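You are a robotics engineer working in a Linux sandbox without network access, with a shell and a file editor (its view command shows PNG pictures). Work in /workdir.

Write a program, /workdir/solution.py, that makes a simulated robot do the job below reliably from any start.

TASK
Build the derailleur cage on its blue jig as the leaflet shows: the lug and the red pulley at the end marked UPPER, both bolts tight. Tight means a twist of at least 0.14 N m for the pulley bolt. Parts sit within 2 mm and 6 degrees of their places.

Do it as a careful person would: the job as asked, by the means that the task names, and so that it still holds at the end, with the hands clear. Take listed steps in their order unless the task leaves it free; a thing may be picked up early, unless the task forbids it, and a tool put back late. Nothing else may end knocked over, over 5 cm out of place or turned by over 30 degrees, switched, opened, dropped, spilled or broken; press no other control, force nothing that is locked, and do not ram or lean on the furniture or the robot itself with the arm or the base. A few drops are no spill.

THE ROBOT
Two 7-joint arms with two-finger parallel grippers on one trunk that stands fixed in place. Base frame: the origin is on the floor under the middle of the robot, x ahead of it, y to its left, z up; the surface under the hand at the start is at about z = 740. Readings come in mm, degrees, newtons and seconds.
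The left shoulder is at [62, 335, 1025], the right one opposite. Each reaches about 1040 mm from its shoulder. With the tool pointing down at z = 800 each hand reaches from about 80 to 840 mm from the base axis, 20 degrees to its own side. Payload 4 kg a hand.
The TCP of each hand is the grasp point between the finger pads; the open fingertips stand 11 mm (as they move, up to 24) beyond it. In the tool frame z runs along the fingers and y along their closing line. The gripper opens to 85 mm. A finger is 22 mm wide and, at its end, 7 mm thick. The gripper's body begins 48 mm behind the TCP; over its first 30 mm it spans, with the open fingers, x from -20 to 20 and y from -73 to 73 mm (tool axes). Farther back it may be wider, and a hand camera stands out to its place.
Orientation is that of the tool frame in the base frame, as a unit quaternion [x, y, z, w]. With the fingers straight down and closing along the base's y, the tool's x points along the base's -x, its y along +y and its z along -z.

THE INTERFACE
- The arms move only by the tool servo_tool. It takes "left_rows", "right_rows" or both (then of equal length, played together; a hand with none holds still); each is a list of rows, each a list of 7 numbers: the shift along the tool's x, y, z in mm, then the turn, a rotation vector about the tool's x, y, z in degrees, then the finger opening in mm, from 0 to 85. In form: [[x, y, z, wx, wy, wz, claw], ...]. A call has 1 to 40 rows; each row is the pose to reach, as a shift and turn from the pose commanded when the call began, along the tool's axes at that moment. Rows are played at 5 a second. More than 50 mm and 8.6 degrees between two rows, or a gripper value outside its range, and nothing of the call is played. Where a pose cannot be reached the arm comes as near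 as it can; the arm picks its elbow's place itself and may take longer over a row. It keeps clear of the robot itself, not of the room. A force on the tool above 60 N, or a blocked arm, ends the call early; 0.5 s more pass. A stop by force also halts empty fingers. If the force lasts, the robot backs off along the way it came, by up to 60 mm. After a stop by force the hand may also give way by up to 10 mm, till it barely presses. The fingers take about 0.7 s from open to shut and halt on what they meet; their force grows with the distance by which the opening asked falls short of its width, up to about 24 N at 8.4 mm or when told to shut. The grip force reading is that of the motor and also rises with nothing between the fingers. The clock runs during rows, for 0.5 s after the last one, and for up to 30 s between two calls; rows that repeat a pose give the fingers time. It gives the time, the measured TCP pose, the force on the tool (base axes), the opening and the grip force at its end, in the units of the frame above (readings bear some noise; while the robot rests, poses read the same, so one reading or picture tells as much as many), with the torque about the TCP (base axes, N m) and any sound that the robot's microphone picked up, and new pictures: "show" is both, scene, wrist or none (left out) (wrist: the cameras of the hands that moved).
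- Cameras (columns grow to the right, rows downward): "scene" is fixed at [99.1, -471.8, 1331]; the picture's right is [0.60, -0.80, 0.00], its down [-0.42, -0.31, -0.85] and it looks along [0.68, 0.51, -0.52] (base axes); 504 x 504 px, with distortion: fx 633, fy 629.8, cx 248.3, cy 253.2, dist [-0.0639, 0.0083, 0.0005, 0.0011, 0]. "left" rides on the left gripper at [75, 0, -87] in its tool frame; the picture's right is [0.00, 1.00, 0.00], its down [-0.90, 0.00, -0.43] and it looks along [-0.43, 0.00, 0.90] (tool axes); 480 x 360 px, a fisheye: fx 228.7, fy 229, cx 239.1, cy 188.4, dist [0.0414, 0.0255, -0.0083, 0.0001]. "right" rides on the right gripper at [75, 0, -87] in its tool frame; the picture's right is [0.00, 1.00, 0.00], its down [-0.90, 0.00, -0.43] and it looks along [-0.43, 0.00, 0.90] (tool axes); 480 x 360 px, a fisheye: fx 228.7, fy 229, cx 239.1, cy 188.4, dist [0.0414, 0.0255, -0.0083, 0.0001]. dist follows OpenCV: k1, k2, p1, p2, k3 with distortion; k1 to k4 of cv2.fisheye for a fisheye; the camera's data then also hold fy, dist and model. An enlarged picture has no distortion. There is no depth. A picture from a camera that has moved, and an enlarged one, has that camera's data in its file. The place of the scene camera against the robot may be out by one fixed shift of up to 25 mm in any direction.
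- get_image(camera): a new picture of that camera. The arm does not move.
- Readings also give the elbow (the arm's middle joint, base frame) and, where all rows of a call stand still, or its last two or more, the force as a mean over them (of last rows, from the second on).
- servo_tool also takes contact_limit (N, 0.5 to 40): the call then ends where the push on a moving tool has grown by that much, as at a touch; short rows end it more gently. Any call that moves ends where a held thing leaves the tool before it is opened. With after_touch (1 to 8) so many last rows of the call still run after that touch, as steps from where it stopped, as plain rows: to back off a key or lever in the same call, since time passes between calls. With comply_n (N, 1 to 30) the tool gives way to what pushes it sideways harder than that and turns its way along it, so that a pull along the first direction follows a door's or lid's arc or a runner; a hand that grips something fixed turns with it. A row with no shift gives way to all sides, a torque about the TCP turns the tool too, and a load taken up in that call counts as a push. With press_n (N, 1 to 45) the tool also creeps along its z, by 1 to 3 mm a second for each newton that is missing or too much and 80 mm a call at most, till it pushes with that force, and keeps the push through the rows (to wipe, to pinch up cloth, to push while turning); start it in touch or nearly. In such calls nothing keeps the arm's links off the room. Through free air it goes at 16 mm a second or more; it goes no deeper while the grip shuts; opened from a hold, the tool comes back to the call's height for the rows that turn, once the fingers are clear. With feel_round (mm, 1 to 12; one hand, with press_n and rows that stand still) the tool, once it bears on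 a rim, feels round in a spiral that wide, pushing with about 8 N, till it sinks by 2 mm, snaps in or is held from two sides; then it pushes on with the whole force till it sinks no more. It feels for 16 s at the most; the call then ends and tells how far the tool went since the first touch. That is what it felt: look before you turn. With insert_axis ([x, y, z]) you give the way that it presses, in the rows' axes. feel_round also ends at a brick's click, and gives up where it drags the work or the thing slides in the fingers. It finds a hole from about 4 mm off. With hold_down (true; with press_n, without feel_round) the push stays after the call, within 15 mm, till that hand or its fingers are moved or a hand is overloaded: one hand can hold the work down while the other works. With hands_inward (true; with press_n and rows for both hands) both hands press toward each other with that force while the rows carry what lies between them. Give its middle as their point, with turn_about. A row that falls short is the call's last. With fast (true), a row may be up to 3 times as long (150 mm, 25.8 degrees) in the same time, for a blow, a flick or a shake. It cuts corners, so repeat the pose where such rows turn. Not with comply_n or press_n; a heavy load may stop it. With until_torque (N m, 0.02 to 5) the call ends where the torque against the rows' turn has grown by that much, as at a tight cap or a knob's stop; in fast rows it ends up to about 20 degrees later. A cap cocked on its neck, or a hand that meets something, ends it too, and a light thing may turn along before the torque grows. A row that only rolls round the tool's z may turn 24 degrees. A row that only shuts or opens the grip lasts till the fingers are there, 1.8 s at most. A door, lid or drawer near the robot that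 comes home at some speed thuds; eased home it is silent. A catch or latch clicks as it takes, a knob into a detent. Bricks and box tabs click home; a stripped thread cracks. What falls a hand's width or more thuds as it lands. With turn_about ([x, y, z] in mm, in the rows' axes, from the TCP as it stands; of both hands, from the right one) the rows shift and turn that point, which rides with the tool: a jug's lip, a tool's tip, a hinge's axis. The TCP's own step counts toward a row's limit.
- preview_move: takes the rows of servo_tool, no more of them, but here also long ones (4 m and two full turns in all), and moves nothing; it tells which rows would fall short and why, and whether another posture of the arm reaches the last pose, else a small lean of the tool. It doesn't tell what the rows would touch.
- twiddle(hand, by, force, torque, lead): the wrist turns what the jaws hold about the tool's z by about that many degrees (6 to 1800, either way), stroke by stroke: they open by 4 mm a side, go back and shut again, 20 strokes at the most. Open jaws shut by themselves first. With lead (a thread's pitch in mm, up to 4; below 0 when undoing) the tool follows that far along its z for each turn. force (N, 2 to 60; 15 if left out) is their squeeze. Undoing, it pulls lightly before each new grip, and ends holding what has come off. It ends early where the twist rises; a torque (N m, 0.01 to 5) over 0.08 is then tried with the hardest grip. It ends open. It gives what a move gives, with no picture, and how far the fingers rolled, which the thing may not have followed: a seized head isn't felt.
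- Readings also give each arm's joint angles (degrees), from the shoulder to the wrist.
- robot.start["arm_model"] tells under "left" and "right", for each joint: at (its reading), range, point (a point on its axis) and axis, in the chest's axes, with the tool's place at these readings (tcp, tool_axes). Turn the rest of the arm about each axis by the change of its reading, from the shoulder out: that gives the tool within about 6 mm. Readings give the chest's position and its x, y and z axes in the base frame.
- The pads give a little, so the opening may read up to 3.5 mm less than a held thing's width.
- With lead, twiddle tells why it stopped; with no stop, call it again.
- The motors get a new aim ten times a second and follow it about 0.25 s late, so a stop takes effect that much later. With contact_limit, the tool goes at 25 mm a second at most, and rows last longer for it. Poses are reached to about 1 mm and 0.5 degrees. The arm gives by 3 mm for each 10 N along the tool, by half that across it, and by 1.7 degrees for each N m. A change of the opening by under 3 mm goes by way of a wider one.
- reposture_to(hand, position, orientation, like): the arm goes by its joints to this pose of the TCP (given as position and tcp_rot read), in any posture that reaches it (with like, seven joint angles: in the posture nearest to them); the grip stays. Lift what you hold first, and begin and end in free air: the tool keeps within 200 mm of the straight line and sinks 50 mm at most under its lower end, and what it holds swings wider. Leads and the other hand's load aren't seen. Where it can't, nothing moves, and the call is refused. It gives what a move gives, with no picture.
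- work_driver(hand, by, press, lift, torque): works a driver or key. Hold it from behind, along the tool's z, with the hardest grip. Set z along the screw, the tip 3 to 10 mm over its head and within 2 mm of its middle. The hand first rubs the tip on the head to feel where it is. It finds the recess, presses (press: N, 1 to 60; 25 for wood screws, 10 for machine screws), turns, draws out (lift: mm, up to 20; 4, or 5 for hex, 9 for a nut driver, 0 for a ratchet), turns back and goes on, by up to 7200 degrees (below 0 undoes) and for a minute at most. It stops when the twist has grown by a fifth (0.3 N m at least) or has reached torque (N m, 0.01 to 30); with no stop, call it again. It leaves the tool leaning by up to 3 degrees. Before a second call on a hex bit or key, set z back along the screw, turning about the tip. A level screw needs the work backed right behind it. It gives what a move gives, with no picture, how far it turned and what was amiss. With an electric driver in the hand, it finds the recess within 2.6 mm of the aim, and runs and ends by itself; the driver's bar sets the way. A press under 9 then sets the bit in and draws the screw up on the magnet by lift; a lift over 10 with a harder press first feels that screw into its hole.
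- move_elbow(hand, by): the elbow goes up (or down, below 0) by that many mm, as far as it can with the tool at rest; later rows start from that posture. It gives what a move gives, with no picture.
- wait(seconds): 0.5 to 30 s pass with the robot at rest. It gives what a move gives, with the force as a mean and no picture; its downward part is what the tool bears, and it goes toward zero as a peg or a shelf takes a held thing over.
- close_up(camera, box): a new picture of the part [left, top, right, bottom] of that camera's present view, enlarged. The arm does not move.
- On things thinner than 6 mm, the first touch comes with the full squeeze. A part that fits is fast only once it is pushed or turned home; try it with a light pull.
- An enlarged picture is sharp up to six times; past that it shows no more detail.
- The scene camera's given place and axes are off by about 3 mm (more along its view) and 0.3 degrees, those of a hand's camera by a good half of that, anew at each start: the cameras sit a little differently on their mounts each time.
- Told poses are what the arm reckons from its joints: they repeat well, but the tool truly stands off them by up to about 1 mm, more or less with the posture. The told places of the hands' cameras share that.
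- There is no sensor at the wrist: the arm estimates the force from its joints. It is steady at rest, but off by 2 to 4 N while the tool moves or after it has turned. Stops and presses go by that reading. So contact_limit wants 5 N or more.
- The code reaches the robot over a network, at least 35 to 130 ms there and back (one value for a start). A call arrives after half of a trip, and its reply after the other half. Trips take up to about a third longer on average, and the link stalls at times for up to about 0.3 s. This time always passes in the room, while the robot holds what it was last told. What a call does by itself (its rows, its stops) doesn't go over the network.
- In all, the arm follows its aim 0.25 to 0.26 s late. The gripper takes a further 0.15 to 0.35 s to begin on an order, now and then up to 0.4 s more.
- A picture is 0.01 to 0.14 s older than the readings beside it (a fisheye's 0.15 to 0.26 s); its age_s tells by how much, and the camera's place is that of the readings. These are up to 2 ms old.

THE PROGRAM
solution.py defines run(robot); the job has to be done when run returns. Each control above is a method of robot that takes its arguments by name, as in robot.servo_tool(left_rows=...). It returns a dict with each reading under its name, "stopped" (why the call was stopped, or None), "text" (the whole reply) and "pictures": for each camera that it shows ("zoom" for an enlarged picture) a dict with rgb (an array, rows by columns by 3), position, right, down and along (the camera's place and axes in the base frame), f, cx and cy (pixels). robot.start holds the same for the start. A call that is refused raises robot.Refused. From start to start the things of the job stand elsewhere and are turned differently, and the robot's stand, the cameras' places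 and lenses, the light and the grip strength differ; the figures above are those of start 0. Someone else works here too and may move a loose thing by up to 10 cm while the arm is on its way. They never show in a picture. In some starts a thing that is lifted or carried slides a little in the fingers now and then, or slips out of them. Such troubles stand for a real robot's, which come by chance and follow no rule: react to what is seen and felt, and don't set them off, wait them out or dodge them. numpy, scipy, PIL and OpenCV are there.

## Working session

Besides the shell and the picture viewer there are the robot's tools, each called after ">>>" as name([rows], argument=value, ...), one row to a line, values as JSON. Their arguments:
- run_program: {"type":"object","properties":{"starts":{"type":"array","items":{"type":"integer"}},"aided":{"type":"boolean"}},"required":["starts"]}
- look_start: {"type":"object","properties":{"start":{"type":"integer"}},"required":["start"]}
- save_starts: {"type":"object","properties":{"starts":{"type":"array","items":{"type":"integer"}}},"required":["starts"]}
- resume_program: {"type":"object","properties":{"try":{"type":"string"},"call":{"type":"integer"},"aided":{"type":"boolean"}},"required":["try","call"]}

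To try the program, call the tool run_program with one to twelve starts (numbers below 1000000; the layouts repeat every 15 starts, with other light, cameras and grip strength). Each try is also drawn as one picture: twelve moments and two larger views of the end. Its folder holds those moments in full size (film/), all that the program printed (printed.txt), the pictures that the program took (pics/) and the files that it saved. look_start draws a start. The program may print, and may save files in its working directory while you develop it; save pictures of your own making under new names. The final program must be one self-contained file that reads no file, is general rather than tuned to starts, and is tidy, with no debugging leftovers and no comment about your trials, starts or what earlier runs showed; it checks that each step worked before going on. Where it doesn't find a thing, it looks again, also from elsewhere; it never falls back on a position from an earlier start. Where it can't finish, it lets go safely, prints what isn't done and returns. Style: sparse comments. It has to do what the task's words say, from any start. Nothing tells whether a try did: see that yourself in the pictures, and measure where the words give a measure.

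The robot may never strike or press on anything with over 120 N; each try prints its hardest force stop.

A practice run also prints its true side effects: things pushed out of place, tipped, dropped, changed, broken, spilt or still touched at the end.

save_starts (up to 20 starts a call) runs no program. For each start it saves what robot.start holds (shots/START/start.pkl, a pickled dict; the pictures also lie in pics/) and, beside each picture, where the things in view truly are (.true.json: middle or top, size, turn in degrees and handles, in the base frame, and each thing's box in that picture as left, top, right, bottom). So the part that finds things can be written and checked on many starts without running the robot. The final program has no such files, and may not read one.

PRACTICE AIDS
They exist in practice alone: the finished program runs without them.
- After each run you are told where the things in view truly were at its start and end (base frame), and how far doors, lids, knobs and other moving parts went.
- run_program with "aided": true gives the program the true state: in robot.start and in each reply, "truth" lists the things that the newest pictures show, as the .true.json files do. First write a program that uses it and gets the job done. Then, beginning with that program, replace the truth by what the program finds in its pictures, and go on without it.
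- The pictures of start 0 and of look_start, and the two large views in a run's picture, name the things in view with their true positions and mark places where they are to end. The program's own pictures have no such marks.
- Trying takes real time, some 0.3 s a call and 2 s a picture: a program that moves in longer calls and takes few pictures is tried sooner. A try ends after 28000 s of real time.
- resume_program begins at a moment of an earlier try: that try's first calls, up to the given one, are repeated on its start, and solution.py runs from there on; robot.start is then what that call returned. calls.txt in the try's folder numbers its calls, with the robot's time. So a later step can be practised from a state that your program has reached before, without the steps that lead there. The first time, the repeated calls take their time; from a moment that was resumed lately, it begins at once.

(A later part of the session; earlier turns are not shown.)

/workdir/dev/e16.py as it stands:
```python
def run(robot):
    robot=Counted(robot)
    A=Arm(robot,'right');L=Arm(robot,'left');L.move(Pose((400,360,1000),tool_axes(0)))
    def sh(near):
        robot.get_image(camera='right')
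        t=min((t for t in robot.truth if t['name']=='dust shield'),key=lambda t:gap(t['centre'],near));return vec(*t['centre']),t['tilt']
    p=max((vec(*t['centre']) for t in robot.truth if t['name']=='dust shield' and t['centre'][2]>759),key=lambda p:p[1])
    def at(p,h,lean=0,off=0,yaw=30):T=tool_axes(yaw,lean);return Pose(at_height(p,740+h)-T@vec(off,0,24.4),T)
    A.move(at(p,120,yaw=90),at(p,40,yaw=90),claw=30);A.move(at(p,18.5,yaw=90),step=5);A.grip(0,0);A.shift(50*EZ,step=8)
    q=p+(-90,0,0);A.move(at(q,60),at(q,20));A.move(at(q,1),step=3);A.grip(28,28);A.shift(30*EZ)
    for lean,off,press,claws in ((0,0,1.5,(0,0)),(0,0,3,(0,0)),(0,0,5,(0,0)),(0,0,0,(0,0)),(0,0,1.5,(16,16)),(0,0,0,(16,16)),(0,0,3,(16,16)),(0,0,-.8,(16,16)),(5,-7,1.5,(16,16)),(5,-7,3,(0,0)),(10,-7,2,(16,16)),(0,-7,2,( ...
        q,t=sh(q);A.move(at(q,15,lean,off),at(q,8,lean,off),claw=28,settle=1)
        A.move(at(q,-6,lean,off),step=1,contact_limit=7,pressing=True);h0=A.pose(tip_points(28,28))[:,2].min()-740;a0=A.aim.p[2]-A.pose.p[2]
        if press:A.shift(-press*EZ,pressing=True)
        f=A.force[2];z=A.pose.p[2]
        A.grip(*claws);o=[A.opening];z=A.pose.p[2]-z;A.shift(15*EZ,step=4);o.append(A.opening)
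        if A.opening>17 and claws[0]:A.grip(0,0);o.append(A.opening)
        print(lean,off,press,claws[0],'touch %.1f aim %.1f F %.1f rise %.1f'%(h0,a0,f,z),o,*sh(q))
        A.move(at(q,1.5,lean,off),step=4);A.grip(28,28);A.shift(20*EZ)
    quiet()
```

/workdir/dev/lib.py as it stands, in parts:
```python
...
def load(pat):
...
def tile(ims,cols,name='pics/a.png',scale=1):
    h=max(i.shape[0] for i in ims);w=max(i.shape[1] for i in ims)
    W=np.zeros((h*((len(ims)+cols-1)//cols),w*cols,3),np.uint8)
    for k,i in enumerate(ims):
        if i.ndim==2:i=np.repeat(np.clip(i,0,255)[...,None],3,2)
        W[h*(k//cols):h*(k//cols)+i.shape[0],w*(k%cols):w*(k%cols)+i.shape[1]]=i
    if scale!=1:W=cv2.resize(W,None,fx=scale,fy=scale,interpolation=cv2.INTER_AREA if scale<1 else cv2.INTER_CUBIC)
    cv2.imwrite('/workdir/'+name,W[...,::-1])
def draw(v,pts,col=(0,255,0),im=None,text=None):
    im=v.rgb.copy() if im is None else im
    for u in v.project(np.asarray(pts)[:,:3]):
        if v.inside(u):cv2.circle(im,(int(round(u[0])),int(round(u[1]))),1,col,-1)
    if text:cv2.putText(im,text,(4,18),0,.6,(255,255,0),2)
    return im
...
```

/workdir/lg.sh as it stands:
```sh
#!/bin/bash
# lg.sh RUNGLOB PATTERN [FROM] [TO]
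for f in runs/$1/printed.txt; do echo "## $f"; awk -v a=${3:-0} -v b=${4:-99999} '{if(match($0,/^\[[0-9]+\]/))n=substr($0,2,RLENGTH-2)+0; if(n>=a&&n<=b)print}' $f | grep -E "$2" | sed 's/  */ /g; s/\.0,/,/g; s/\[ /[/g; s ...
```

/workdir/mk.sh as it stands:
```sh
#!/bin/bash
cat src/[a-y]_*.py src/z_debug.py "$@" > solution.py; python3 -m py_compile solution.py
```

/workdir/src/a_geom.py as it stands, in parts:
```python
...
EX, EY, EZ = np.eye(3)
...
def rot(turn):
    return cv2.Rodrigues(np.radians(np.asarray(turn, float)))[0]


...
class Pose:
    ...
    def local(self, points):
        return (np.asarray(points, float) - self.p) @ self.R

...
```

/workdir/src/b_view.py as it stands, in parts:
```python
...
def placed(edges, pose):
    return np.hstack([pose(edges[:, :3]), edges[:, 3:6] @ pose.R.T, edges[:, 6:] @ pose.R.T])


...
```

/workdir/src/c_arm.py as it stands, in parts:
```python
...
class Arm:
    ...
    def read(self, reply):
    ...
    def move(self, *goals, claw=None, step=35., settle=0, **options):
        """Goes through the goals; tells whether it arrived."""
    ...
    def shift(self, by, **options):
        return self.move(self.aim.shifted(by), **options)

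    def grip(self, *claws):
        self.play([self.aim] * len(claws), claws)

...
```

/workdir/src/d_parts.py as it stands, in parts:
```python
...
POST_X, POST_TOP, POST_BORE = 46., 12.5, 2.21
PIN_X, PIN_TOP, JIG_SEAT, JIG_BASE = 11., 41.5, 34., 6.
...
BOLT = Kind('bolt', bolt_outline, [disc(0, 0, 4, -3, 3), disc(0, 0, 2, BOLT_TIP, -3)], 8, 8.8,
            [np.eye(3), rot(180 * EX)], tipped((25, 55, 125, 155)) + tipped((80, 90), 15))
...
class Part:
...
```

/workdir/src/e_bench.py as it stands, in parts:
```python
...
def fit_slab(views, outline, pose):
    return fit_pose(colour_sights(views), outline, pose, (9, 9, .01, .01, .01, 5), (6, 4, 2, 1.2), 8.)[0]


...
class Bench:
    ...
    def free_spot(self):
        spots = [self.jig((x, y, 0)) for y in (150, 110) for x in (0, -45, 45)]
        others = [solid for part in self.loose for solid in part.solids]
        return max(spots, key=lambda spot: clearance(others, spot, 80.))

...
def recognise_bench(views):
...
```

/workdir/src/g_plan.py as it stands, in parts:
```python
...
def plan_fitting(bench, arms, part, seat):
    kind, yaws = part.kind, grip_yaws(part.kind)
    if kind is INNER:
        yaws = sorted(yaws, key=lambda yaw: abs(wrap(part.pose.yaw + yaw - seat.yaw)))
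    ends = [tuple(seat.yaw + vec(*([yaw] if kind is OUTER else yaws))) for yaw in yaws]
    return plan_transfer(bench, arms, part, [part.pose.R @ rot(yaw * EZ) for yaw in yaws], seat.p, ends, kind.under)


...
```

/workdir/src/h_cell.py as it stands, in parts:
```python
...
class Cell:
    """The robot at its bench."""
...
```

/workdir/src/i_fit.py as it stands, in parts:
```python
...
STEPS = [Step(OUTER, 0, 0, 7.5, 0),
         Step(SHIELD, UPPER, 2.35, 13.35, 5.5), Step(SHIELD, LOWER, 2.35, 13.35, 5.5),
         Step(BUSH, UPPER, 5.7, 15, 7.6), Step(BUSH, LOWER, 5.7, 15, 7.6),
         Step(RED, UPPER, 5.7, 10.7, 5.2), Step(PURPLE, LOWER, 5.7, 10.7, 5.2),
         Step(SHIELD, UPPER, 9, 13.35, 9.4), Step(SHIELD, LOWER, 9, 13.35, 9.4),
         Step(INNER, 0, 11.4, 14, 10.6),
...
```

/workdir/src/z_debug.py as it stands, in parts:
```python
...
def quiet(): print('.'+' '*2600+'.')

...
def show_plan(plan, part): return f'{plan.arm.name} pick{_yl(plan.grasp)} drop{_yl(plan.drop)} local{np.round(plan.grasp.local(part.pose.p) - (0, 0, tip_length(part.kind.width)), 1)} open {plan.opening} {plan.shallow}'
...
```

>>> run_program(starts=[1], aided=true)

```text
start 1: the program ran to its end; ended at 195 s after 159 calls; force stops 0; side effects: none; picture: runs/032_start1/film.png
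truly, at the start (base frame, mm): outer cage plate middle [551.0, 214.0, 767.0], turned -90.0 degrees; inner cage plate middle [619.0, 219.0, 756.0], turned -90.0 degrees; upper pulley middle [608.0, -115.0, 762.0], turned -90.0 degrees; pulley bush middle [560.0, -115.0, 762.0], turned -90.0 degrees; dust shield middle [526.0, -98.0, 761.0], turned -90.0 degrees; dust shield middle [526.0, -174.0, 761.0], turned -90.0 degrees; lower pulley middle [608.0, -193.0, 762.0], turned -90.0 degrees; pulley bush middle [560.0, -195.0, 762.0], turned -90.0 degrees; dust shield middle [526.0, -136.0, 761.0], turned -90.0 degrees; dust shield middle [527.0, -225.0, 755.0], turned -94.0 degrees; pulley bolt middle [745.0, -89.0, 747.0], turned -63.0 degrees; pulley bolt middle [764.0, -131.0, 747.0], turned 150.0 degrees; hex driver middle [668.0, -203.0, 815.0], turned -90.0 degrees; nineteen tooth sprocket middle [528.0, -356.0, 788.0], turned 90.0 degrees; seventeen tooth sprocket middle [583.0, -356.0, 784.0], turned 90.0 degrees; twenty-five tooth sprocket middle [637.0, -357.0, 801.0], turned 90.0 degrees
truly, at the end (base frame, mm): outer cage plate middle [551.0, 214.0, 767.0], turned -90.0 degrees; inner cage plate middle [619.0, 219.0, 756.0], turned -90.0 degrees; upper pulley middle [608.0, -115.0, 762.0], turned -90.0 degrees; pulley bush middle [560.0, -115.0, 762.0], turned -90.0 degrees; dust shield middle [433.0, -98.0, 741.0], turned -167.0 degrees; dust shield middle [526.0, -174.0, 761.0], turned -90.0 degrees; lower pulley middle [608.0, -193.0, 762.0], turned -90.0 degrees; pulley bush middle [560.0, -195.0, 762.0], turned -90.0 degrees; dust shield middle [526.0, -136.0, 761.0], turned -90.0 degrees; dust shield middle [527.0, -225.0, 755.0], turned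 -94.0 degrees; pulley bolt middle [745.0, -89.0, 747.0], turned -63.0 degrees; pulley bolt middle [764.0, -131.0, 747.0], turned 150.0 degrees; hex driver middle [668.0, -203.0, 815.0], turned -90.0 degrees; nineteen tooth sprocket middle [528.0, -356.0, 788.0], turned 90.0 degrees; seventeen tooth sprocket middle [583.0, -356.0, 784.0], turned 90.0 degrees; twenty-five tooth sprocket middle [637.0, -357.0, 801.0], turned 90.0 degrees
                                                                                                                                                                                                                                                                                                                                                                                                                                                                                                                                                                                                                                                                                                                                                                                                                                                                                                                                                                                                                                                                                                                                                                                                                                                                                                                                                                                                                                                                                                                                                                                                                                                                                                                                                                                                                                                                                                                                                                                                                                        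                                                                                                                                                                                                                                                                                                                                                                                                                                                                                                                                                          .
```

```bash
cd /workdir; grep -v "^\[" runs/032_start1/printed.txt | cut -c1-150; cat dev/ov.py
```

```text
0 0 1.5 0 touch -0.2 aim 0.0 F 3.7 rise 2.0 [0.0, 0.0] [437. -98. 741.] 0
0 0 3 0 touch -0.4 aim -0.0 F 6.9 rise 2.2 [0.0, 0.0] [436. -99. 741.] 0
0 0 5 0 touch -0.1 aim -0.0 F 10.3 rise 2.2 [0.0, 0.0] [436. -98. 741.] 0
0 0 0 0 touch -0.2 aim 0.0 F 0.9 rise 1.9 [0.0, 0.0] [436. -99. 741.] 0
0 0 1.5 16 touch -0.1 aim -0.0 F 2.2 rise 2.1 [15.6, 16.1] [436. -99. 741.] 0
0 0 0 16 touch -0.3 aim 0.0 F -0.6 rise 2.1 [16.5, 16.1] [435. -98. 741.] 0
0 0 3 16 touch -0.2 aim -0.0 F 6.0 rise 2.0 [16.7, 15.6] [435. -98. 741.] 0
0 0 -0.8 16 touch -0.2 aim -0.0 F 0.7 rise 1.2 [16.1, 15.6] [435. -98. 741.] 0
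5 -7 1.5 16 touch -0.1 aim -0.0 F 4.6 rise 1.7 [16.5, 15.6] [434. -98. 741.] 0
5 -7 3 0 touch -0.2 aim 0.0 F 6.5 rise 1.8 [0.0, 0.0] [433. -98. 741.] 0
10 -7 2 16 touch -0.4 aim -0.0 F 4.2 rise 1.1 [18.7, 16.1] [433. -97. 741.] 0
0 -7 2 16 touch -0.2 aim -0.0 F 5.3 rise 1.7 [17.6, 16.1] [433. -96. 741.] 0
0 0 2 14 touch -0.3 aim -0.0 F 5.6 rise 2.6 [13.6, 13.6] [433. -97. 741.] 0
0 0 2 17.5 touch -0.2 aim 0.0 F 5.8 rise 1.9 [16.7, 18.0, 0.0] [433. -97. 741.] 0
3 0 2 16 touch -0.3 aim 0.0 F 3.5 rise 1.6 [16.1, 15.6] [434. -98. 741.] 0
.                                                                                                                                                     
exec(open('dev/lib.py').read())
# ov.py RUN n1,n2,.. [size]
ims=[];N=int(os.environ.get('N',200))
for a in sys.argv[1:]:
    run,ns=a.split(':');ns=[int(x) for x in ns.split(',')]
    for d in load(run):
        if d['n'] in ns and 'fit' in d:
            k=KN.get(d.get('kind')) or globals()[d['outline']]
            for v in d['views']:ims.append(overlay(v,k,d['fit'],r=float(os.environ.get('R',0)) or (k.reach+4 if hasattr(k,'reach') else 12),n=N,text=f"{d['n']} {d.get('score',0):.2f} t{tilt_of(d['fit'].axis):.0f}"))
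tile(ims,min(len(ims),1600//N))
```

```bash
cd /workdir && python3 - <<'EOF'
s=open('dev/e16.py').read()
a=s.index("    for lean,off,press,claws in");b=s.index("        q,t=sh(q)")
s=s[:a]+'''    S=(25,22,18.8,18.8)
    V=[[(10,-11,1.5,(16,16)),(20,-11,1.5,(16,16)),(35,-10.5,1.5,(16,16)),(45,-10.5,1.5,(16,16)),(10,-11,1.5,(0,0)),(20,-11,1.5,(0,0)),(35,-10.5,1.5,(0,0)),(45,-10.5,1.5,(0,0)),(20,-9.5,4,(16,16)),(35,-9.5,6,(16,16)),(58,-10,2,(16,16))],
       [(0,0,0,S),(0,0,1.5,S),(0,0,5,S),(0,0,10,(16,16)),(0,0,14,(0,0)),(20,-10,1.5,S),(20,-10,5,S),(40,-10,1.5,S),(40,-10,8,S),(0,-10,2,S),(0,0,2,(26,23,19.4,19.4))]][int(p[0]>550)]
    for lean,off,press,claws in V:
'''+s[b:]
open('dev/e16.py','w').write(s)
EOF
./mk.sh dev/e16.py; R=14 N=300 python3 dev/ov.py 031_start3:360,364 031_start0:231,232
```

```text
(no output)
```

>>> run_program(starts=[1,7], aided=true)

```text
start 1: the program ran to its end; ended at 147 s after 124 calls; force stops 0; side effects: none; picture: runs/033_start1/film.png
truly, at the start (base frame, mm): outer cage plate middle [551.0, 214.0, 767.0], turned -90.0 degrees; inner cage plate middle [619.0, 219.0, 756.0], turned -90.0 degrees; upper pulley middle [608.0, -115.0, 762.0], turned -90.0 degrees; pulley bush middle [560.0, -115.0, 762.0], turned -90.0 degrees; dust shield middle [526.0, -98.0, 761.0], turned -90.0 degrees; dust shield middle [526.0, -174.0, 761.0], turned -90.0 degrees; lower pulley middle [608.0, -193.0, 762.0], turned -90.0 degrees; pulley bush middle [560.0, -195.0, 762.0], turned -90.0 degrees; dust shield middle [526.0, -136.0, 761.0], turned -90.0 degrees; dust shield middle [527.0, -225.0, 755.0], turned -94.0 degrees; pulley bolt middle [745.0, -89.0, 747.0], turned -63.0 degrees; pulley bolt middle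 [764.0, -131.0, 747.0], turned 150.0 degrees; hex driver middle [668.0, -203.0, 815.0], turned -90.0 degrees; nineteen tooth sprocket middle [528.0, -356.0, 788.0], turned 90.0 degrees; seventeen tooth sprocket middle [583.0, -356.0, 784.0], turned 90.0 degrees; twenty-five tooth sprocket middle [637.0, -357.0, 801.0], turned 90.0 degrees
truly, at the end (base frame, mm): outer cage plate middle [551.0, 214.0, 767.0], turned -90.0 degrees; inner cage plate middle [619.0, 219.0, 756.0], turned -90.0 degrees; upper pulley middle [608.0, -115.0, 762.0], turned -90.0 degrees; pulley bush middle [560.0, -115.0, 762.0], turned -90.0 degrees; dust shield middle [404.0, -117.0, 741.0], turned 111.0 degrees; dust shield middle [526.0, -174.0, 761.0], turned -90.0 degrees; lower pulley middle [608.0, -193.0, 762.0], turned -90.0 degrees; pulley bush middle [560.0, -195.0, 762.0], turned -90.0 degrees; dust shield middle [526.0, -136.0, 761.0], turned -90.0 degrees; dust shield middle [527.0, -225.0, 755.0], turned -94.0 degrees; pulley bolt middle [745.0, -89.0, 747.0], turned -63.0 degrees; pulley bolt middle [764.0, -131.0, 747.0], turned 150.0 degrees; nineteen tooth sprocket middle [528.0, -356.0, 788.0], turned 90.0 degrees; hex driver middle [668.0, -203.0, 815.0], turned -90.0 degrees; seventeen tooth sprocket middle [583.0, -356.0, 784.0], turned 90.0 degrees; twenty-five tooth sprocket middle [637.0, -357.0, 801.0], turned 90.0 degrees
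                                                                                                                                                                                                                                                                                                                                                                                                                                                                                                                                                                                                                                                                                                                                                                                                                                                                                                                                                                                                                                                                                                                                                                                                                                                                                                                                                                                                                                                                                                                                                                                                                                                                                                                                                                                                                                                                                                                                                                                                                                                                                                                                                                                                                                                                                                                                                                                                                                                                                                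                                                                                                  .

start 7: the program ran to its end; ended at 168 s after 128 calls; force stops 0; side effects: none; picture: runs/033_start7/film.png
truly, at the start (base frame, mm): outer cage plate middle [601.0, 214.0, 767.0], turned -90.0 degrees; inner cage plate middle [693.0, 215.0, 761.0], turned -90.0 degrees; upper pulley middle [658.0, -115.0, 762.0], turned -90.0 degrees; pulley bush middle [711.0, -111.0, 750.0], turned -90.0 degrees; dust shield middle [576.0, -98.0, 761.0], turned -90.0 degrees; dust shield middle [576.0, -174.0, 761.0], turned -90.0 degrees; lower pulley middle [658.0, -193.0, 762.0], turned -90.0 degrees; pulley bush middle [610.0, -195.0, 762.0], turned -90.0 degrees; dust shield middle [576.0, -136.0, 761.0], turned -90.0 degrees; dust shield middle [576.0, -212.0, 761.0], turned -90.0 degrees; pulley bolt middle [678.0, -60.0, 747.0], turned 88.0 degrees; pulley bolt middle [806.0, -116.0, 747.0], turned 100.0 degrees; nineteen tooth sprocket middle [578.0, -356.0, 788.0], turned 90.0 degrees; hex driver middle [718.0, -203.0, 815.0], turned -90.0 degrees; seventeen tooth sprocket middle [633.0, -356.0, 784.0], turned 90.0 degrees; leaflet middle [887.0, 140.0, 873.0], turned -81.0 degrees
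truly, at the end (base frame, mm): outer cage plate middle [601.0, 214.0, 767.0], turned -90.0 degrees; inner cage plate middle [693.0, 215.0, 761.0], turned -90.0 degrees; upper pulley middle [658.0, -115.0, 762.0], turned -90.0 degrees; pulley bush middle [711.0, -111.0, 750.0], turned -90.0 degrees; dust shield middle [489.0, -92.0, 741.0], turned -162.0 degrees; dust shield middle [576.0, -174.0, 761.0], turned -90.0 degrees; lower pulley middle [658.0, -193.0, 762.0], turned -90.0 degrees; pulley bush middle [610.0, -195.0, 762.0], turned -90.0 degrees; dust shield middle [576.0, -136.0, 761.0], turned -90.0 degrees; dust shield middle [576.0, -212.0, 761.0], turned -90.0 degrees; pulley bolt middle [678.0, -60.0, 747.0], turned 88.0 degrees; pulley bolt middle [806.0, -116.0, 747.0], turned 100.0 degrees; hex driver middle [718.0, -203.0, 815.0], turned -90.0 degrees; nineteen tooth sprocket middle [578.0, -356.0, 788.0], turned 90.0 degrees; seventeen tooth sprocket middle [633.0, -356.0, 784.0], turned 90.0 degrees; twenty-five tooth sprocket middle [687.0, -357.0, 801.0], turned 90.0 degrees
                                                                                                                                                                                                                                                                                                                                                                                                                                                                                                                                                                                                                                                                                                                                                                                                                                                                                                                                                                                                                                                                                                                                                                                                                                                                                                                                 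                                                                                                                                                                                                                                                                                                                                                                                                                                                                                                                                                                                                                                                                                                                                                                                                                                                                                                                                                                                                                                                                                                                                                                                                                                                                 .
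```

```bash
cd /workdir; grep -hv "^\[" runs/033_*/printed.txt | cut -c1-110; ./lg.sh 031_start0 measure 228 232
```

```text
10 -11 1.5 16 touch -0.4 aim 0.0 F 5.1 rise 0.5 [19.6, 19.6, 19.6] [437. -99. 754.] 1
20 -11 1.5 16 touch -0.4 aim -0.0 F 2.8 rise 0.4 [20.0, 14.3] [436. -99. 741.] 0
35 -10.5 1.5 16 touch -0.4 aim 0.0 F 3.8 rise 0.5 [14.7, 16.1] [440. -96. 741.] 0
45 -10.5 1.5 16 touch 6.4 aim 0.0 F -0.1 rise 0.0 [16.1, 16.1] [440. -96. 741.] 0
10 -11 1.5 0 touch -0.6 aim 0.0 F 2.0 rise 0.5 [19.1, 0.0] [ 404. -117.  741.] 0
20 -11 1.5 0 touch -0.7 aim -0.0 F 3.7 rise 0.5 [19.6, 19.6] [ 404. -117.  754.] 0
35 -10.5 1.5 0 touch 8.1 aim 0.0 F -0.8 rise -0.1 [0.0, 0.0] [ 404. -117.  741.] 0
45 -10.5 1.5 0 touch 30.0 aim 0.0 F 0.1 rise 0.0 [0.0, 0.0] [ 404. -117.  741.] 0
20 -9.5 4 16 touch -0.6 aim -0.0 F 9.6 rise 0.5 [19.6, 19.6, 19.6] [ 404. -117.  752.] 0
35 -9.5 6 16 touch 8.4 aim 0.0 F -2.6 rise -0.5 [16.1, 16.5] [ 404. -117.  741.] 0
58 -10 2 16 touch 31.3 aim 0.0 F -0.3 rise -0.1 [16.1, 16.5] [ 404. -117.  741.] 0
.                                                                                                             
0 0 0 25 touch -0.4 aim 0.0 F 0.8 rise 0.5 [20.0, 20.0, 0.0] [ 487. -100.  741.] 0
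0 0 1.5 25 touch -0.3 aim 0.0 F 2.5 rise 0.3 [19.5, 18.9, 0.0] [ 486. -102.  741.] 0
0 0 5 25 touch -0.4 aim -0.0 F 7.4 rise 0.3 [20.0, 18.4, 0.0] [ 484. -102.  741.] 0
0 0 10 16 touch -0.5 aim 0.0 F 19.4 rise 1.9 [17.6, 15.7] [ 484. -103.  741.] 0
0 0 14 0 touch -0.3 aim 0.0 F 27.5 rise 2.2 [0.0, 0.0] [ 483. -103.  741.] 0
20 -10 1.5 25 touch -0.5 aim 0.0 F 3.4 rise 0.4 [19.5, 19.5, 0.0] [ 485. -108.  741.] 0
20 -10 5 25 touch -0.4 aim -0.0 F 10.9 rise 0.4 [19.5, 19.5, 19.5] [ 487. -112.  750.] 0
40 -10 1.5 25 touch -0.5 aim -0.0 F 3.3 rise -0.2 [32.0, 18.9, 0.0] [ 498. -109.  741.] 0
40 -10 8 25 touch -0.5 aim 0.0 F 15.3 rise 0.4 [20.3, 19.5, 0.0] [ 500. -108.  741.] 0
0 -10 2 25 touch -0.4 aim -0.0 F 4.1 rise 0.4 [19.5, 19.5, 19.5] [ 500. -109.  754.] 6
0 0 2 26 touch -0.5 aim -0.0 F 4.7 rise 0.6 [19.5, 19.5, 0.0] [ 498. -108.  741.] 0
.                                                                                                             
## runs/031_start0/printed.txt
[231] measure [687.8 -64.88 788. ] [-0.46 -2.14 -0. ] -0.0 [0.99] 1.0
[232] measure [688.61 29.26 788. ] [0. 0. 0.] 0.0 [0.] 0.0
```

View /workdir/pics/a.png

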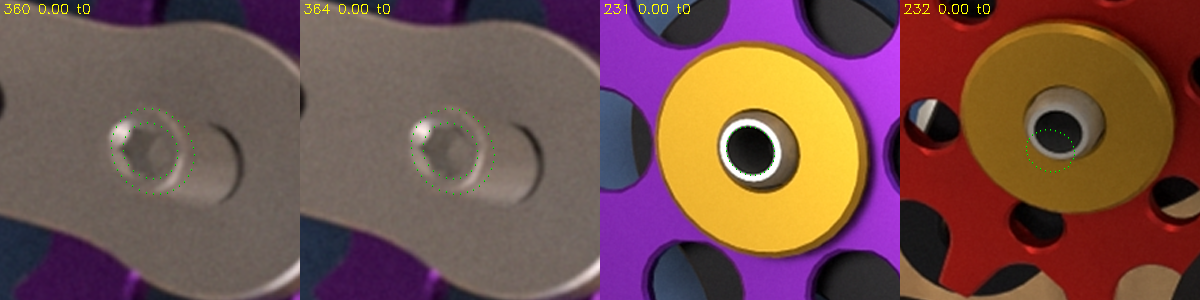

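```bash
cd /workdir && python3 - <<'EOF'
s=open('dev/e16.py').read()
a=s.index("    S=(25,22")
s=s[:a]+'''    S=(25,22,18.7,18.7);home=q.copy()
    V=[[(15,-9.5,4,(16,16)),(15,-9.5,4,S),(5,-9.5,3,S+(15,)),(15,-8,4,S+(15,))],
       [(0,-3,.8,S),(10,-9,3,(24,20.8,17.5,17.5)),(25,-9.5,4,(24,20.8,17.5,17.5)),(-15,9.5,4,(24,20.8,17.5,17.5))]][int(p[0]>600)]
    for lean,off,press,claws in V:
      out=[]
      for rep in range(5):
        q,t=sh(q);A.move(at(q,15,lean,off),at(q,7,lean,off),claw=28,settle=1)
        A.move(at(q,-6,lean,off),step=1,contact_limit=7,pressing=True)
        A.shift(-press*EZ,pressing=True)
        z=A.pose.p[2]
        A.grip(*claws);o=[round(A.pose.p[2]-z,1),A.opening];A.shift(25*EZ,step=5);o.append(A.opening)
        A.move(at(home,90,lean,off),at(home,25,lean,off));o.append(A.opening);q,t=sh(q);ok=q[2]>745
        out.append(' '.join(map(str,o))+(f' OK{t}' if ok else ' --'))
        if ok:A.move(at(home,1.5,lean,off),step=4);A.grip(28,28);A.shift(20*EZ);q=home
      print(lean,off,press,claws,' | '.join(out))
    quiet()
'''
open('dev/e16.py','w').write(s)
EOF
./mk.sh dev/e16.py
cat > dev/t4.py <<'EOF'
exec(open('dev/lib.py').read())
class Rb:start=pickle.load(open('shots/0/start.pkl','rb'))
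def setup(run,n=0):
    S=load(run);cell=Cell(Rb);B=cell.bench=recognise_bench([d for d in S if 'views' in d][0]['views'])
    for st in STEPS[:n]:B.fitted[st.kind,st.end]=Part(st.kind,B.jig@Pose((st.end*POST_X,0,35.5+st.seat)))
    return S,cell,B
def seat_of(B,step):return B.jig @ Pose((step.end * POST_X, 0, JIG_SEAT + 1.5 + max(step.release, step.seat)+(1.5 if step.kind is BOLT else .5)))
EOF
W=150 ./lg.sh 031_start0 "bolt" 300 460 | grep -v "seen.* 0\.[0-4][0-9]*$"
```

```text
## runs/031_start0/printed.txt
[315] inspect bolt head [-0.56 0.65 -7.09] 0.0 0.65
[315] T head bolt [688 27 787.0] err [-0.3 0.1 -2.6] tilt 0 0 yaw 0 -56.0
[315] ===== fitting the bolt at LOWER 55.89
[315] plan bolt [790.67 -204.43 751. ] False 5.83 right pick(145 -43) drop(90 15) local[7.8 0. 0.1] open 16 False
[320] inspect bolt [0.58 0.46 -0. ] 180.0 0.34
Setback: the bolt is not where it was seen.
[343] seen bolt [790.65 -204.56 751. ] 180.0 0.01 0.68
[343] T found bolt [791 -205 755.0] err [-0.4 0.4 0.5] tilt 180 180 yaw 0 -70.0
Setback: the bolt lies where the fingers cannot take it.
[365] seen bolt [791.53 -205.05 751. ] 180.0 0.01 0.65
[365] T found bolt [791 -205 755.0] err [0.5 -0. 0.5] tilt 180 180 yaw 0 -70.0
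Setback: the bolt lies where the fingers cannot take it.
[387] seen bolt [791.11 -204.48 751. ] 180.0 0.01 0.65
[387] seen bolt [714.63 -86.15 746.18] 0.0 -0.0 0.54
[387] T found bolt [791 -205 755.0] err [0.1 0.5 0.5] tilt 180 180 yaw 0 -70.0
[387] plan bolt [791.11 -204.48 751. ] False 6.18 right pick(156 -43) drop(90 15) local[7.8 -0. 0.1] open 16 False
[391] inspect bolt [0.37 0.47 0. ] 180.0 0.35
Setback: the bolt is not where it was seen.
[414] seen bolt [715.02 -86.15 746.88] 0.0 0.0 0.52
[436] seen bolt [791.41 -204.32 751. ] 180.0 0.02 0.53
[436] T found bolt [791 -205 755.0] err [0.4 0.7 0.5] tilt 180 180 yaw 0 -70.0
[436] plan bolt [791.41 -204.32 751. ] False 4.6 right pick(146 -43) drop(90 15) local[7.8 -0. 0.1] open 16 False
[440] inspect bolt [-0.88 0.55 -0. ] 180.0 0.36
Setback: the bolt is not where it was seen.
```

>>> run_program(starts=[7,12], aided=true)

```text
start 7: the program ran to its end; ended at 297 s after 221 calls; force stops 0; side effects: none; picture: runs/034_start7/film.png
truly, at the start (base frame, mm): outer cage plate middle [601.0, 214.0, 767.0], turned -90.0 degrees; inner cage plate middle [693.0, 215.0, 761.0], turned -90.0 degrees; upper pulley middle [658.0, -115.0, 762.0], turned -90.0 degrees; pulley bush middle [711.0, -111.0, 750.0], turned -90.0 degrees; dust shield middle [576.0, -98.0, 761.0], turned -90.0 degrees; dust shield middle [576.0, -174.0, 761.0], turned -90.0 degrees; lower pulley middle [658.0, -193.0, 762.0], turned -90.0 degrees; pulley bush middle [610.0, -195.0, 762.0], turned -90.0 degrees; dust shield middle [576.0, -136.0, 761.0], turned -90.0 degrees; dust shield middle [576.0, -212.0, 761.0], turned -90.0 degrees; pulley bolt middle [678.0, -60.0, 747.0], turned 88.0 degrees; pulley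 bolt middle [806.0, -116.0, 747.0], turned 100.0 degrees; nineteen tooth sprocket middle [578.0, -356.0, 788.0], turned 90.0 degrees; hex driver middle [718.0, -203.0, 815.0], turned -90.0 degrees; seventeen tooth sprocket middle [633.0, -356.0, 784.0], turned 90.0 degrees; leaflet middle [887.0, 140.0, 873.0], turned -81.0 degrees
truly, at the end (base frame, mm): outer cage plate middle [601.0, 214.0, 767.0], turned -90.0 degrees; inner cage plate middle [693.0, 215.0, 761.0], turned -90.0 degrees; upper pulley middle [658.0, -115.0, 762.0], turned -90.0 degrees; pulley bush middle [711.0, -111.0, 750.0], turned -90.0 degrees; dust shield middle [485.0, -98.0, 741.0], turned -116.0 degrees; dust shield middle [576.0, -174.0, 761.0], turned -90.0 degrees; lower pulley middle [658.0, -193.0, 762.0], turned -90.0 degrees; pulley bush middle [610.0, -195.0, 762.0], turned -90.0 degrees; dust shield middle [576.0, -136.0, 761.0], turned -90.0 degrees; dust shield middle [576.0, -212.0, 761.0], turned -90.0 degrees; pulley bolt middle [678.0, -60.0, 747.0], turned 88.0 degrees; pulley bolt middle [806.0, -116.0, 747.0], turned 100.0 degrees; hex driver middle [718.0, -203.0, 815.0], turned -90.0 degrees; nineteen tooth sprocket middle [578.0, -356.0, 788.0], turned 90.0 degrees; seventeen tooth sprocket middle [633.0, -356.0, 784.0], turned 90.0 degrees; twenty-five tooth sprocket middle [687.0, -357.0, 801.0], turned 90.0 degrees
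                                                                                                                                                                                                                                                                                                                                                                                                                                                                                                                                                                                                                                                                                                                                                                                                                                                                                                                                                                                                                                                                                                                                                                                                                                                                                                                                                                                                                                                                                                                                                                                                                                                                                                                                                                                                                                                                                                                                                                                                                                                                                                                                                                                                                                                                                                                                                                                                                                                                                                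                                                                                                  .

start 12: the program ran to its end; ended at 288 s after 218 calls; force stops 0; side effects: none; picture: runs/034_start12/film.png
truly, at the start (base frame, mm): outer cage plate middle [651.0, 213.0, 767.0], turned -90.0 degrees; inner cage plate middle [749.0, 215.0, 761.0], turned -99.0 degrees; upper pulley middle [708.0, -115.0, 762.0], turned -90.0 degrees; pulley bush middle [660.0, -115.0, 762.0], turned -90.0 degrees; dust shield middle [626.0, -98.0, 761.0], turned -90.0 degrees; dust shield middle [626.0, -174.0, 761.0], turned -90.0 degrees; lower pulley middle [708.0, -193.0, 762.0], turned -90.0 degrees; pulley bush middle [660.0, -195.0, 762.0], turned -90.0 degrees; dust shield middle [626.0, -136.0, 761.0], turned -90.0 degrees; dust shield middle [626.0, -212.0, 761.0], turned -90.0 degrees; pulley bolt middle [809.0, -24.0, 747.0], turned -154.0 degrees; pulley bolt middle [851.0, -116.0, 747.0], turned 12.0 degrees; nineteen tooth sprocket middle [628.0, -357.0, 788.0], turned 90.0 degrees; hex driver middle [768.0, -203.0, 815.0], turned -90.0 degrees; seventeen tooth sprocket middle [683.0, -357.0, 784.0], turned 90.0 degrees; twenty-five tooth sprocket middle [737.0, -357.0, 801.0], turned 90.0 degrees
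truly, at the end (base frame, mm): outer cage plate middle [651.0, 213.0, 767.0], turned -90.0 degrees; inner cage plate middle [749.0, 215.0, 761.0], turned -99.0 degrees; upper pulley middle [708.0, -115.0, 762.0], turned -90.0 degrees; pulley bush middle [660.0, -115.0, 762.0], turned -90.0 degrees; dust shield middle [535.0, -99.0, 741.0], turned -163.0 degrees; dust shield middle [626.0, -174.0, 761.0], turned -90.0 degrees; lower pulley middle [708.0, -193.0, 762.0], turned -90.0 degrees; pulley bush middle [660.0, -195.0, 762.0], turned -90.0 degrees; dust shield middle [626.0, -136.0, 761.0], turned -90.0 degrees; dust shield middle [626.0, -212.0, 761.0], turned -90.0 degrees; pulley bolt middle [809.0, -24.0, 747.0], turned -154.0 degrees; pulley bolt middle [851.0, -116.0, 747.0], turned 12.0 degrees; hex driver middle [768.0, -203.0, 815.0], turned -90.0 degrees; nineteen tooth sprocket middle [628.0, -357.0, 788.0], turned 90.0 degrees; seventeen tooth sprocket middle [683.0, -357.0, 784.0], turned 90.0 degrees; twenty-five tooth sprocket middle [737.0, -357.0, 801.0], turned 90.0 degrees
                                                                                                                                                                                                                                                                                                                                                                                                                                                                                                                                                                                                                                                                                                                                                                                                                                                                                                                                                                                                                                                                                                                                                                                                                                                                                                                                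                                                                                                                                                                                                                                                                                                                                                                                                                                                                                                                                                                                                                                                                                                                                                                                                                                                                                                                                                                                                                                                                                                                                                                                                                                                                  .
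```

```bash
cd /workdir; grep -hv "^\[" runs/034_*/printed.txt | cut -c1-210
```

```text
0 -3 0.8 (25, 22, 18.7, 18.7) 0.7 19.9 18.5 18.5 -- | 0.7 19.9 18.1 18.1 -- | 1.5 18.5 18.1 18.1 -- | 0.4 21.6 18.9 18.9 OK90 | 0.4 19.5 18.5 18.5 --
10 -9 3 (24, 20.8, 17.5, 17.5) 0.4 19.5 19.5 19.5 OK0 | 0.6 19.5 19.5 19.5 OK0 | 0.6 19.5 19.5 19.5 OK1 | 0.6 19.5 19.5 19.5 OK0 | 0.6 19.5 19.5 19.5 OK0
25 -9.5 4 (24, 20.8, 17.5, 17.5) 0.5 19.5 19.5 19.5 OK1 | 0.5 19.5 19.5 19.5 OK0 | 0.4 19.5 19.5 19.5 OK0 | 0.4 19.5 19.5 19.5 OK0 | 0.2 19.5 19.5 19.5 OK0
-15 9.5 4 (24, 20.8, 17.5, 17.5) 0.5 19.1 19.1 19.1 OK0 | 0.7 19.5 19.5 19.5 OK0 | 0.5 19.1 19.1 19.1 OK1 | 0.6 19.1 19.1 19.1 OK1 | 0.3 19.5 19.5 19.1 OK1
.                                                                                                                                                                                                                 
15 -9.5 4 (16, 16) 0.4 20.0 20.0 15.2 -- | 0.7 19.5 19.5 19.5 OK0 | 0.4 19.5 19.5 19.5 OK1 | 0.5 19.5 19.5 19.5 OK0 | 0.5 19.5 19.5 19.5 OK1
15 -9.5 4 (25, 22, 18.7, 18.7) 0.4 19.5 19.5 19.5 OK0 | 0.4 19.5 19.5 19.5 OK0 | 0.5 19.5 19.5 19.5 OK1 | 0.5 19.5 19.5 19.5 OK0 | 0.2 19.5 19.5 19.5 OK0
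5 -9.5 3 (25, 22, 18.7, 18.7, 15) 0.7 19.5 19.5 19.5 OK0 | 0.5 19.5 19.5 19.5 OK0 | 1.9 14.7 14.4 14.4 -- | 2.0 14.7 14.1 14.1 -- | 0.6 19.5 19.5 19.5 OK0
15 -8 4 (25, 22, 18.7, 18.7, 15) 0.6 19.2 19.2 19.2 OK0 | 0.5 19.5 19.5 19.5 OK0 | 0.2 19.5 19.2 19.2 OK0 | 0.8 19.5 19.5 19.5 OK0 | 0.5 19.2 19.2 19.5 OK0
.                                                                                                                                                                                                                 
```

```bash
cd /workdir && cat > dev/t5.py <<'EOF'
exec(open('dev/t4.py').read())
import time
for run in ('031_start0','031_start1','031_start3'):
    S,cell,B=setup(run,10);print(run,B.jig.p,B.parts_tray.p,B.parts_tray.yaw,B.free_spot())
    for yaw in range(0,360,45):
        part=Part(BOLT,Pose(B.free_spot(),rot(yaw*EZ)@rot(80*EY)));part.pose.p[2]+=740-part.bottom;t=time.time()
        c,p=plan_fitting(B,cell.arms,part,seat_of(B,STEPS[-1]))
        print(yaw,round(c,1),p and show_plan(p,part),round(time.time()-t,1))
S,cell,B=setup('031_start8',8);print(B.parts_tray.p,B.parts_tray.yaw)
EOF
python3 dev/t5.py
```

```text
031_start0 [688.44 -16.74 740.  ] [ 697.61 -202.22  740.  ] -0.15055015058089788 [538.44 -16.18 740.  ]
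0 inf None 0.3
45 5.2 left pick(-135, 60) drop(90, -20) local[-7.8 -0.  -2.5] open 16 False 0.6
90 6.2 left pick(-90, 50) drop(105, -30) local[-7.8  0.   0.7] open 16 False 1.0
135 4.4 right pick(-45, 60) drop(-105, -20) local[-7.8  0.  -2.5] open 16 False 1.0
180 inf None 0.5
225 4.5 left pick(45, 60) drop(90, -20) local[-7.8 -0.  -2.5] open 16 False 0.8
270 6.1 right pick(90, 50) drop(150, -30) local[-7.8 -0.   0.7] open 16 False 1.0
315 5.8 right pick(135, 50) drop(150, -30) local[-7.8 -0.   0.7] open 16 False 0.7
031_start1 [589.51  32.76 740.  ] [ 598.98 -153.24  740.  ] -0.06047521289281121 [439.51  33.17 740.  ]
0 inf None 0.5
45 6.0 left pick(-135, 50) drop(-150, -30) local[-7.8 -0.   0.7] open 16 False 1.0
90 inf None 1.2
135 4.3 right pick(-45, 60) drop(-75, -20) local[-7.8  0.  -2.5] open 16 False 0.8
180 inf None 0.5
225 6.0 left pick(45, 50) drop(-150, -30) local[-7.8 -0.   0.7] open 16 False 1.1
270 inf None 1.3
315 5.8 right pick(135, 50) drop(-75, -30) local[-7.8  0.   0.7] open 16 False 1.1
031_start3 [687.96 129.92 740.  ] [697.99 -54.37 740.  ] 0.2055883117198789 [537.96 129.55 740.  ]
0 inf None 0.3
45 5.5 left pick(-135, 60) drop(-150, -20) local[-7.8  0.  -2.5] open 16 False 0.7
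90 inf None 0.9
135 4.8 right pick(-45, 60) drop(-90, -20) local[-7.8  0.  -2.5] open 16 False 0.8
180 6.1 right pick(0, 50) drop(-105, -30) local[-7.8  0.   0.7] open 16 False 0.3
225 6.1 left pick(45, 50) drop(105, -30) local[-7.8  0.   0.7] open 16 False 0.8
270 4.6 left pick(90, 60) drop(-150, -20) local[-7.8 -0.  -2.5] open 16 False 1.0
315 5.8 right pick(135, 50) drop(-105, -30) local[-7.8 -0.   0.7] open 16 False 0.5
[ 697.9  -152.24  740.  ] -0.0567730997892113
```

```bash
cd /workdir && grep -h calibration runs/031_*/printed.txt; cat > dev/t5.py <<'EOF'
exec(open('dev/t4.py').read())
ims=[]
for run in ('031_start0','031_start1','031_start3','031_start8'):
    S,cell,B=setup(run,10);V=[d for d in S if 'views' in d][0]['views'];sv=[d for d in S if d['tag']=='survey']
    print(run,B.jig.p[:2],[fit_slab([v],jig_base_outline,B.jig).p[:2] for v in V],B.parts_tray.p[:2],[fit_slab([v],tray_outline,B.parts_tray).p[:2] for v in V])
    W=[s[0] for s in sv[1]['stations']];Wp=[s[0] for s in sv[0]['stations']]
    print('   survey',[fit_slab([v],tray_outline,B.parts_tray).p[:2] for v in W],fit_slab(W,tray_outline,B.parts_tray).p[:2],B.plate_tray.p[:2],fit_slab(Wp,tray_outline,B.plate_tray).p[:2])
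    if run[-1] in '0':
        for v in V:ims.append(cv2.resize(draw(v,np.vstack([placed(o(p.local(v.pose.p)),p) for o,p in((jig_base_outline,B.jig),(tray_outline,B.parts_tray),(tray_outline,B.plate_tray))])),None,fx=1.5,fy=1.5))
tile(ims,2)
EOF
python3 dev/t5.py; grep -h "T found" runs/031_start{0,8}/printed.txt | cut -c1-90 | sed -n '1,5p;20,24p'
```

```text
[2] calibration left 0.99 [-0.86  0.7   0.83] [-0.05  0.05 -0.03]
[4] calibration right 0.96 [ 0.33 -1.48  1.89] [-0.05 -0.07  0.05]
[2] calibration left 0.99 [-0.43 -0.16  0.28] [ 0.02  0.05 -0.05]
[4] calibration right 0.98 [-1.01  1.17  2.92] [0.03 0.06 0.01]
[2] calibration left 0.94 [ 0.99  0.26 -0.85] [-0.01 -0.05  0.12]
[4] calibration right 0.93 [ 2.64 -1.07 -0.83] [ 0.02  0.03 -0.05]
[2] calibration left 0.97 [-0.75 -1.23  0.45] [-0.04 -0.   -0.07]
[4] calibration right 0.94 [-0.38  0.93 -0.56] [0.04 0.02 0.  ]
031_start0 [688.44 -16.74] [array([687.47, -16.26]), array([689.12, -17.08])] [ 697.61 -202.22] [array([ 696.74, -200.09]), array([ 698.18, -202.58])]
   survey [array([ 698.62, -203.3 ]), array([ 698.36, -203.38])] [ 698.53 -203.35] [697.76 168.39] [697.06 166.7 ]
031_start1 [589.51  32.76] [array([590.46,  33.18]), array([588.81,  32.05])] [ 598.98 -153.24] [array([ 600.54, -152.11]), array([ 598.07, -153.71])]
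   survey [array([ 597.64, -154.91]), array([ 596.99, -152.67])] [ 597.38 -154.61] [599.98 217.86] [600.26 216.54]
031_start3 [687.96 129.92] [array([688.78, 129.4 ]), array([686.96, 131.68])] [697.99 -54.37] [array([698.85, -54.67]), array([696.95, -54.14])]
   survey [array([698.35, -55.04]), array([698.45, -53.96])] [698.39 -54.33] [697.4  315.04] [698.23 314.1 ]
031_start8 [689.48  33.01] [array([687.29,  32.72]), array([690.43,  33.12])] [ 697.9  -152.24] [array([ 696.65, -152.08]), array([ 698.88, -152.3 ])]
   survey [array([ 698.54, -153.28]), array([ 698.3 , -153.28])] [ 698.39 -153.27] [699.42 217.81] [696.88 216.24]
[15]   T found inner plate [739.0, 167.0, 761.0] err [-0.7  1.5  0.5] tilt 0 0 yaw 85 -95.
[15]   T found outer plate [651.0, 164.0, 767.0] err [-0.8  1.1  0. ] tilt 0 0 yaw 90 -90.
[38]   T found dust shield [626.0, -186.0, 761.0] err [ 0.2  0.5 -0.1] tilt 0 0 yaw 0 -90.
[38]   T found red pulley [708.0, -165.0, 762.0] err [0.4 1.4 0.5] tilt 0 0 yaw 16 -90.0
[38]   T found dust shield [626.0, -224.0, 761.0] err [ 0.2  0.2 -0.1] tilt 0 0 yaw 0 -90.
[846]   T found bolt [791.0, -205.0, 755.0] err [ 0.7 -0.1  0.5] tilt 180 180 yaw 0 -70.0
[15]   T found inner plate [743.0, 215.0, 761.0] err [-0.6  1.5  0.5] tilt 0 0 yaw 90 -90.
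[15]   T found outer plate [651.0, 214.0, 767.0] err [-1.   0.7  0. ] tilt 0 0 yaw 90 -90.
[38]   T found red pulley [708.0, -115.0, 762.0] err [0.4 1.5 0.5] tilt 0 0 yaw 16 -90.0
[38]   T found purple pulley [708.0, -193.0, 762.0] err [0.5 1.3 0.5] tilt 0 0 yaw 14 -90.
```

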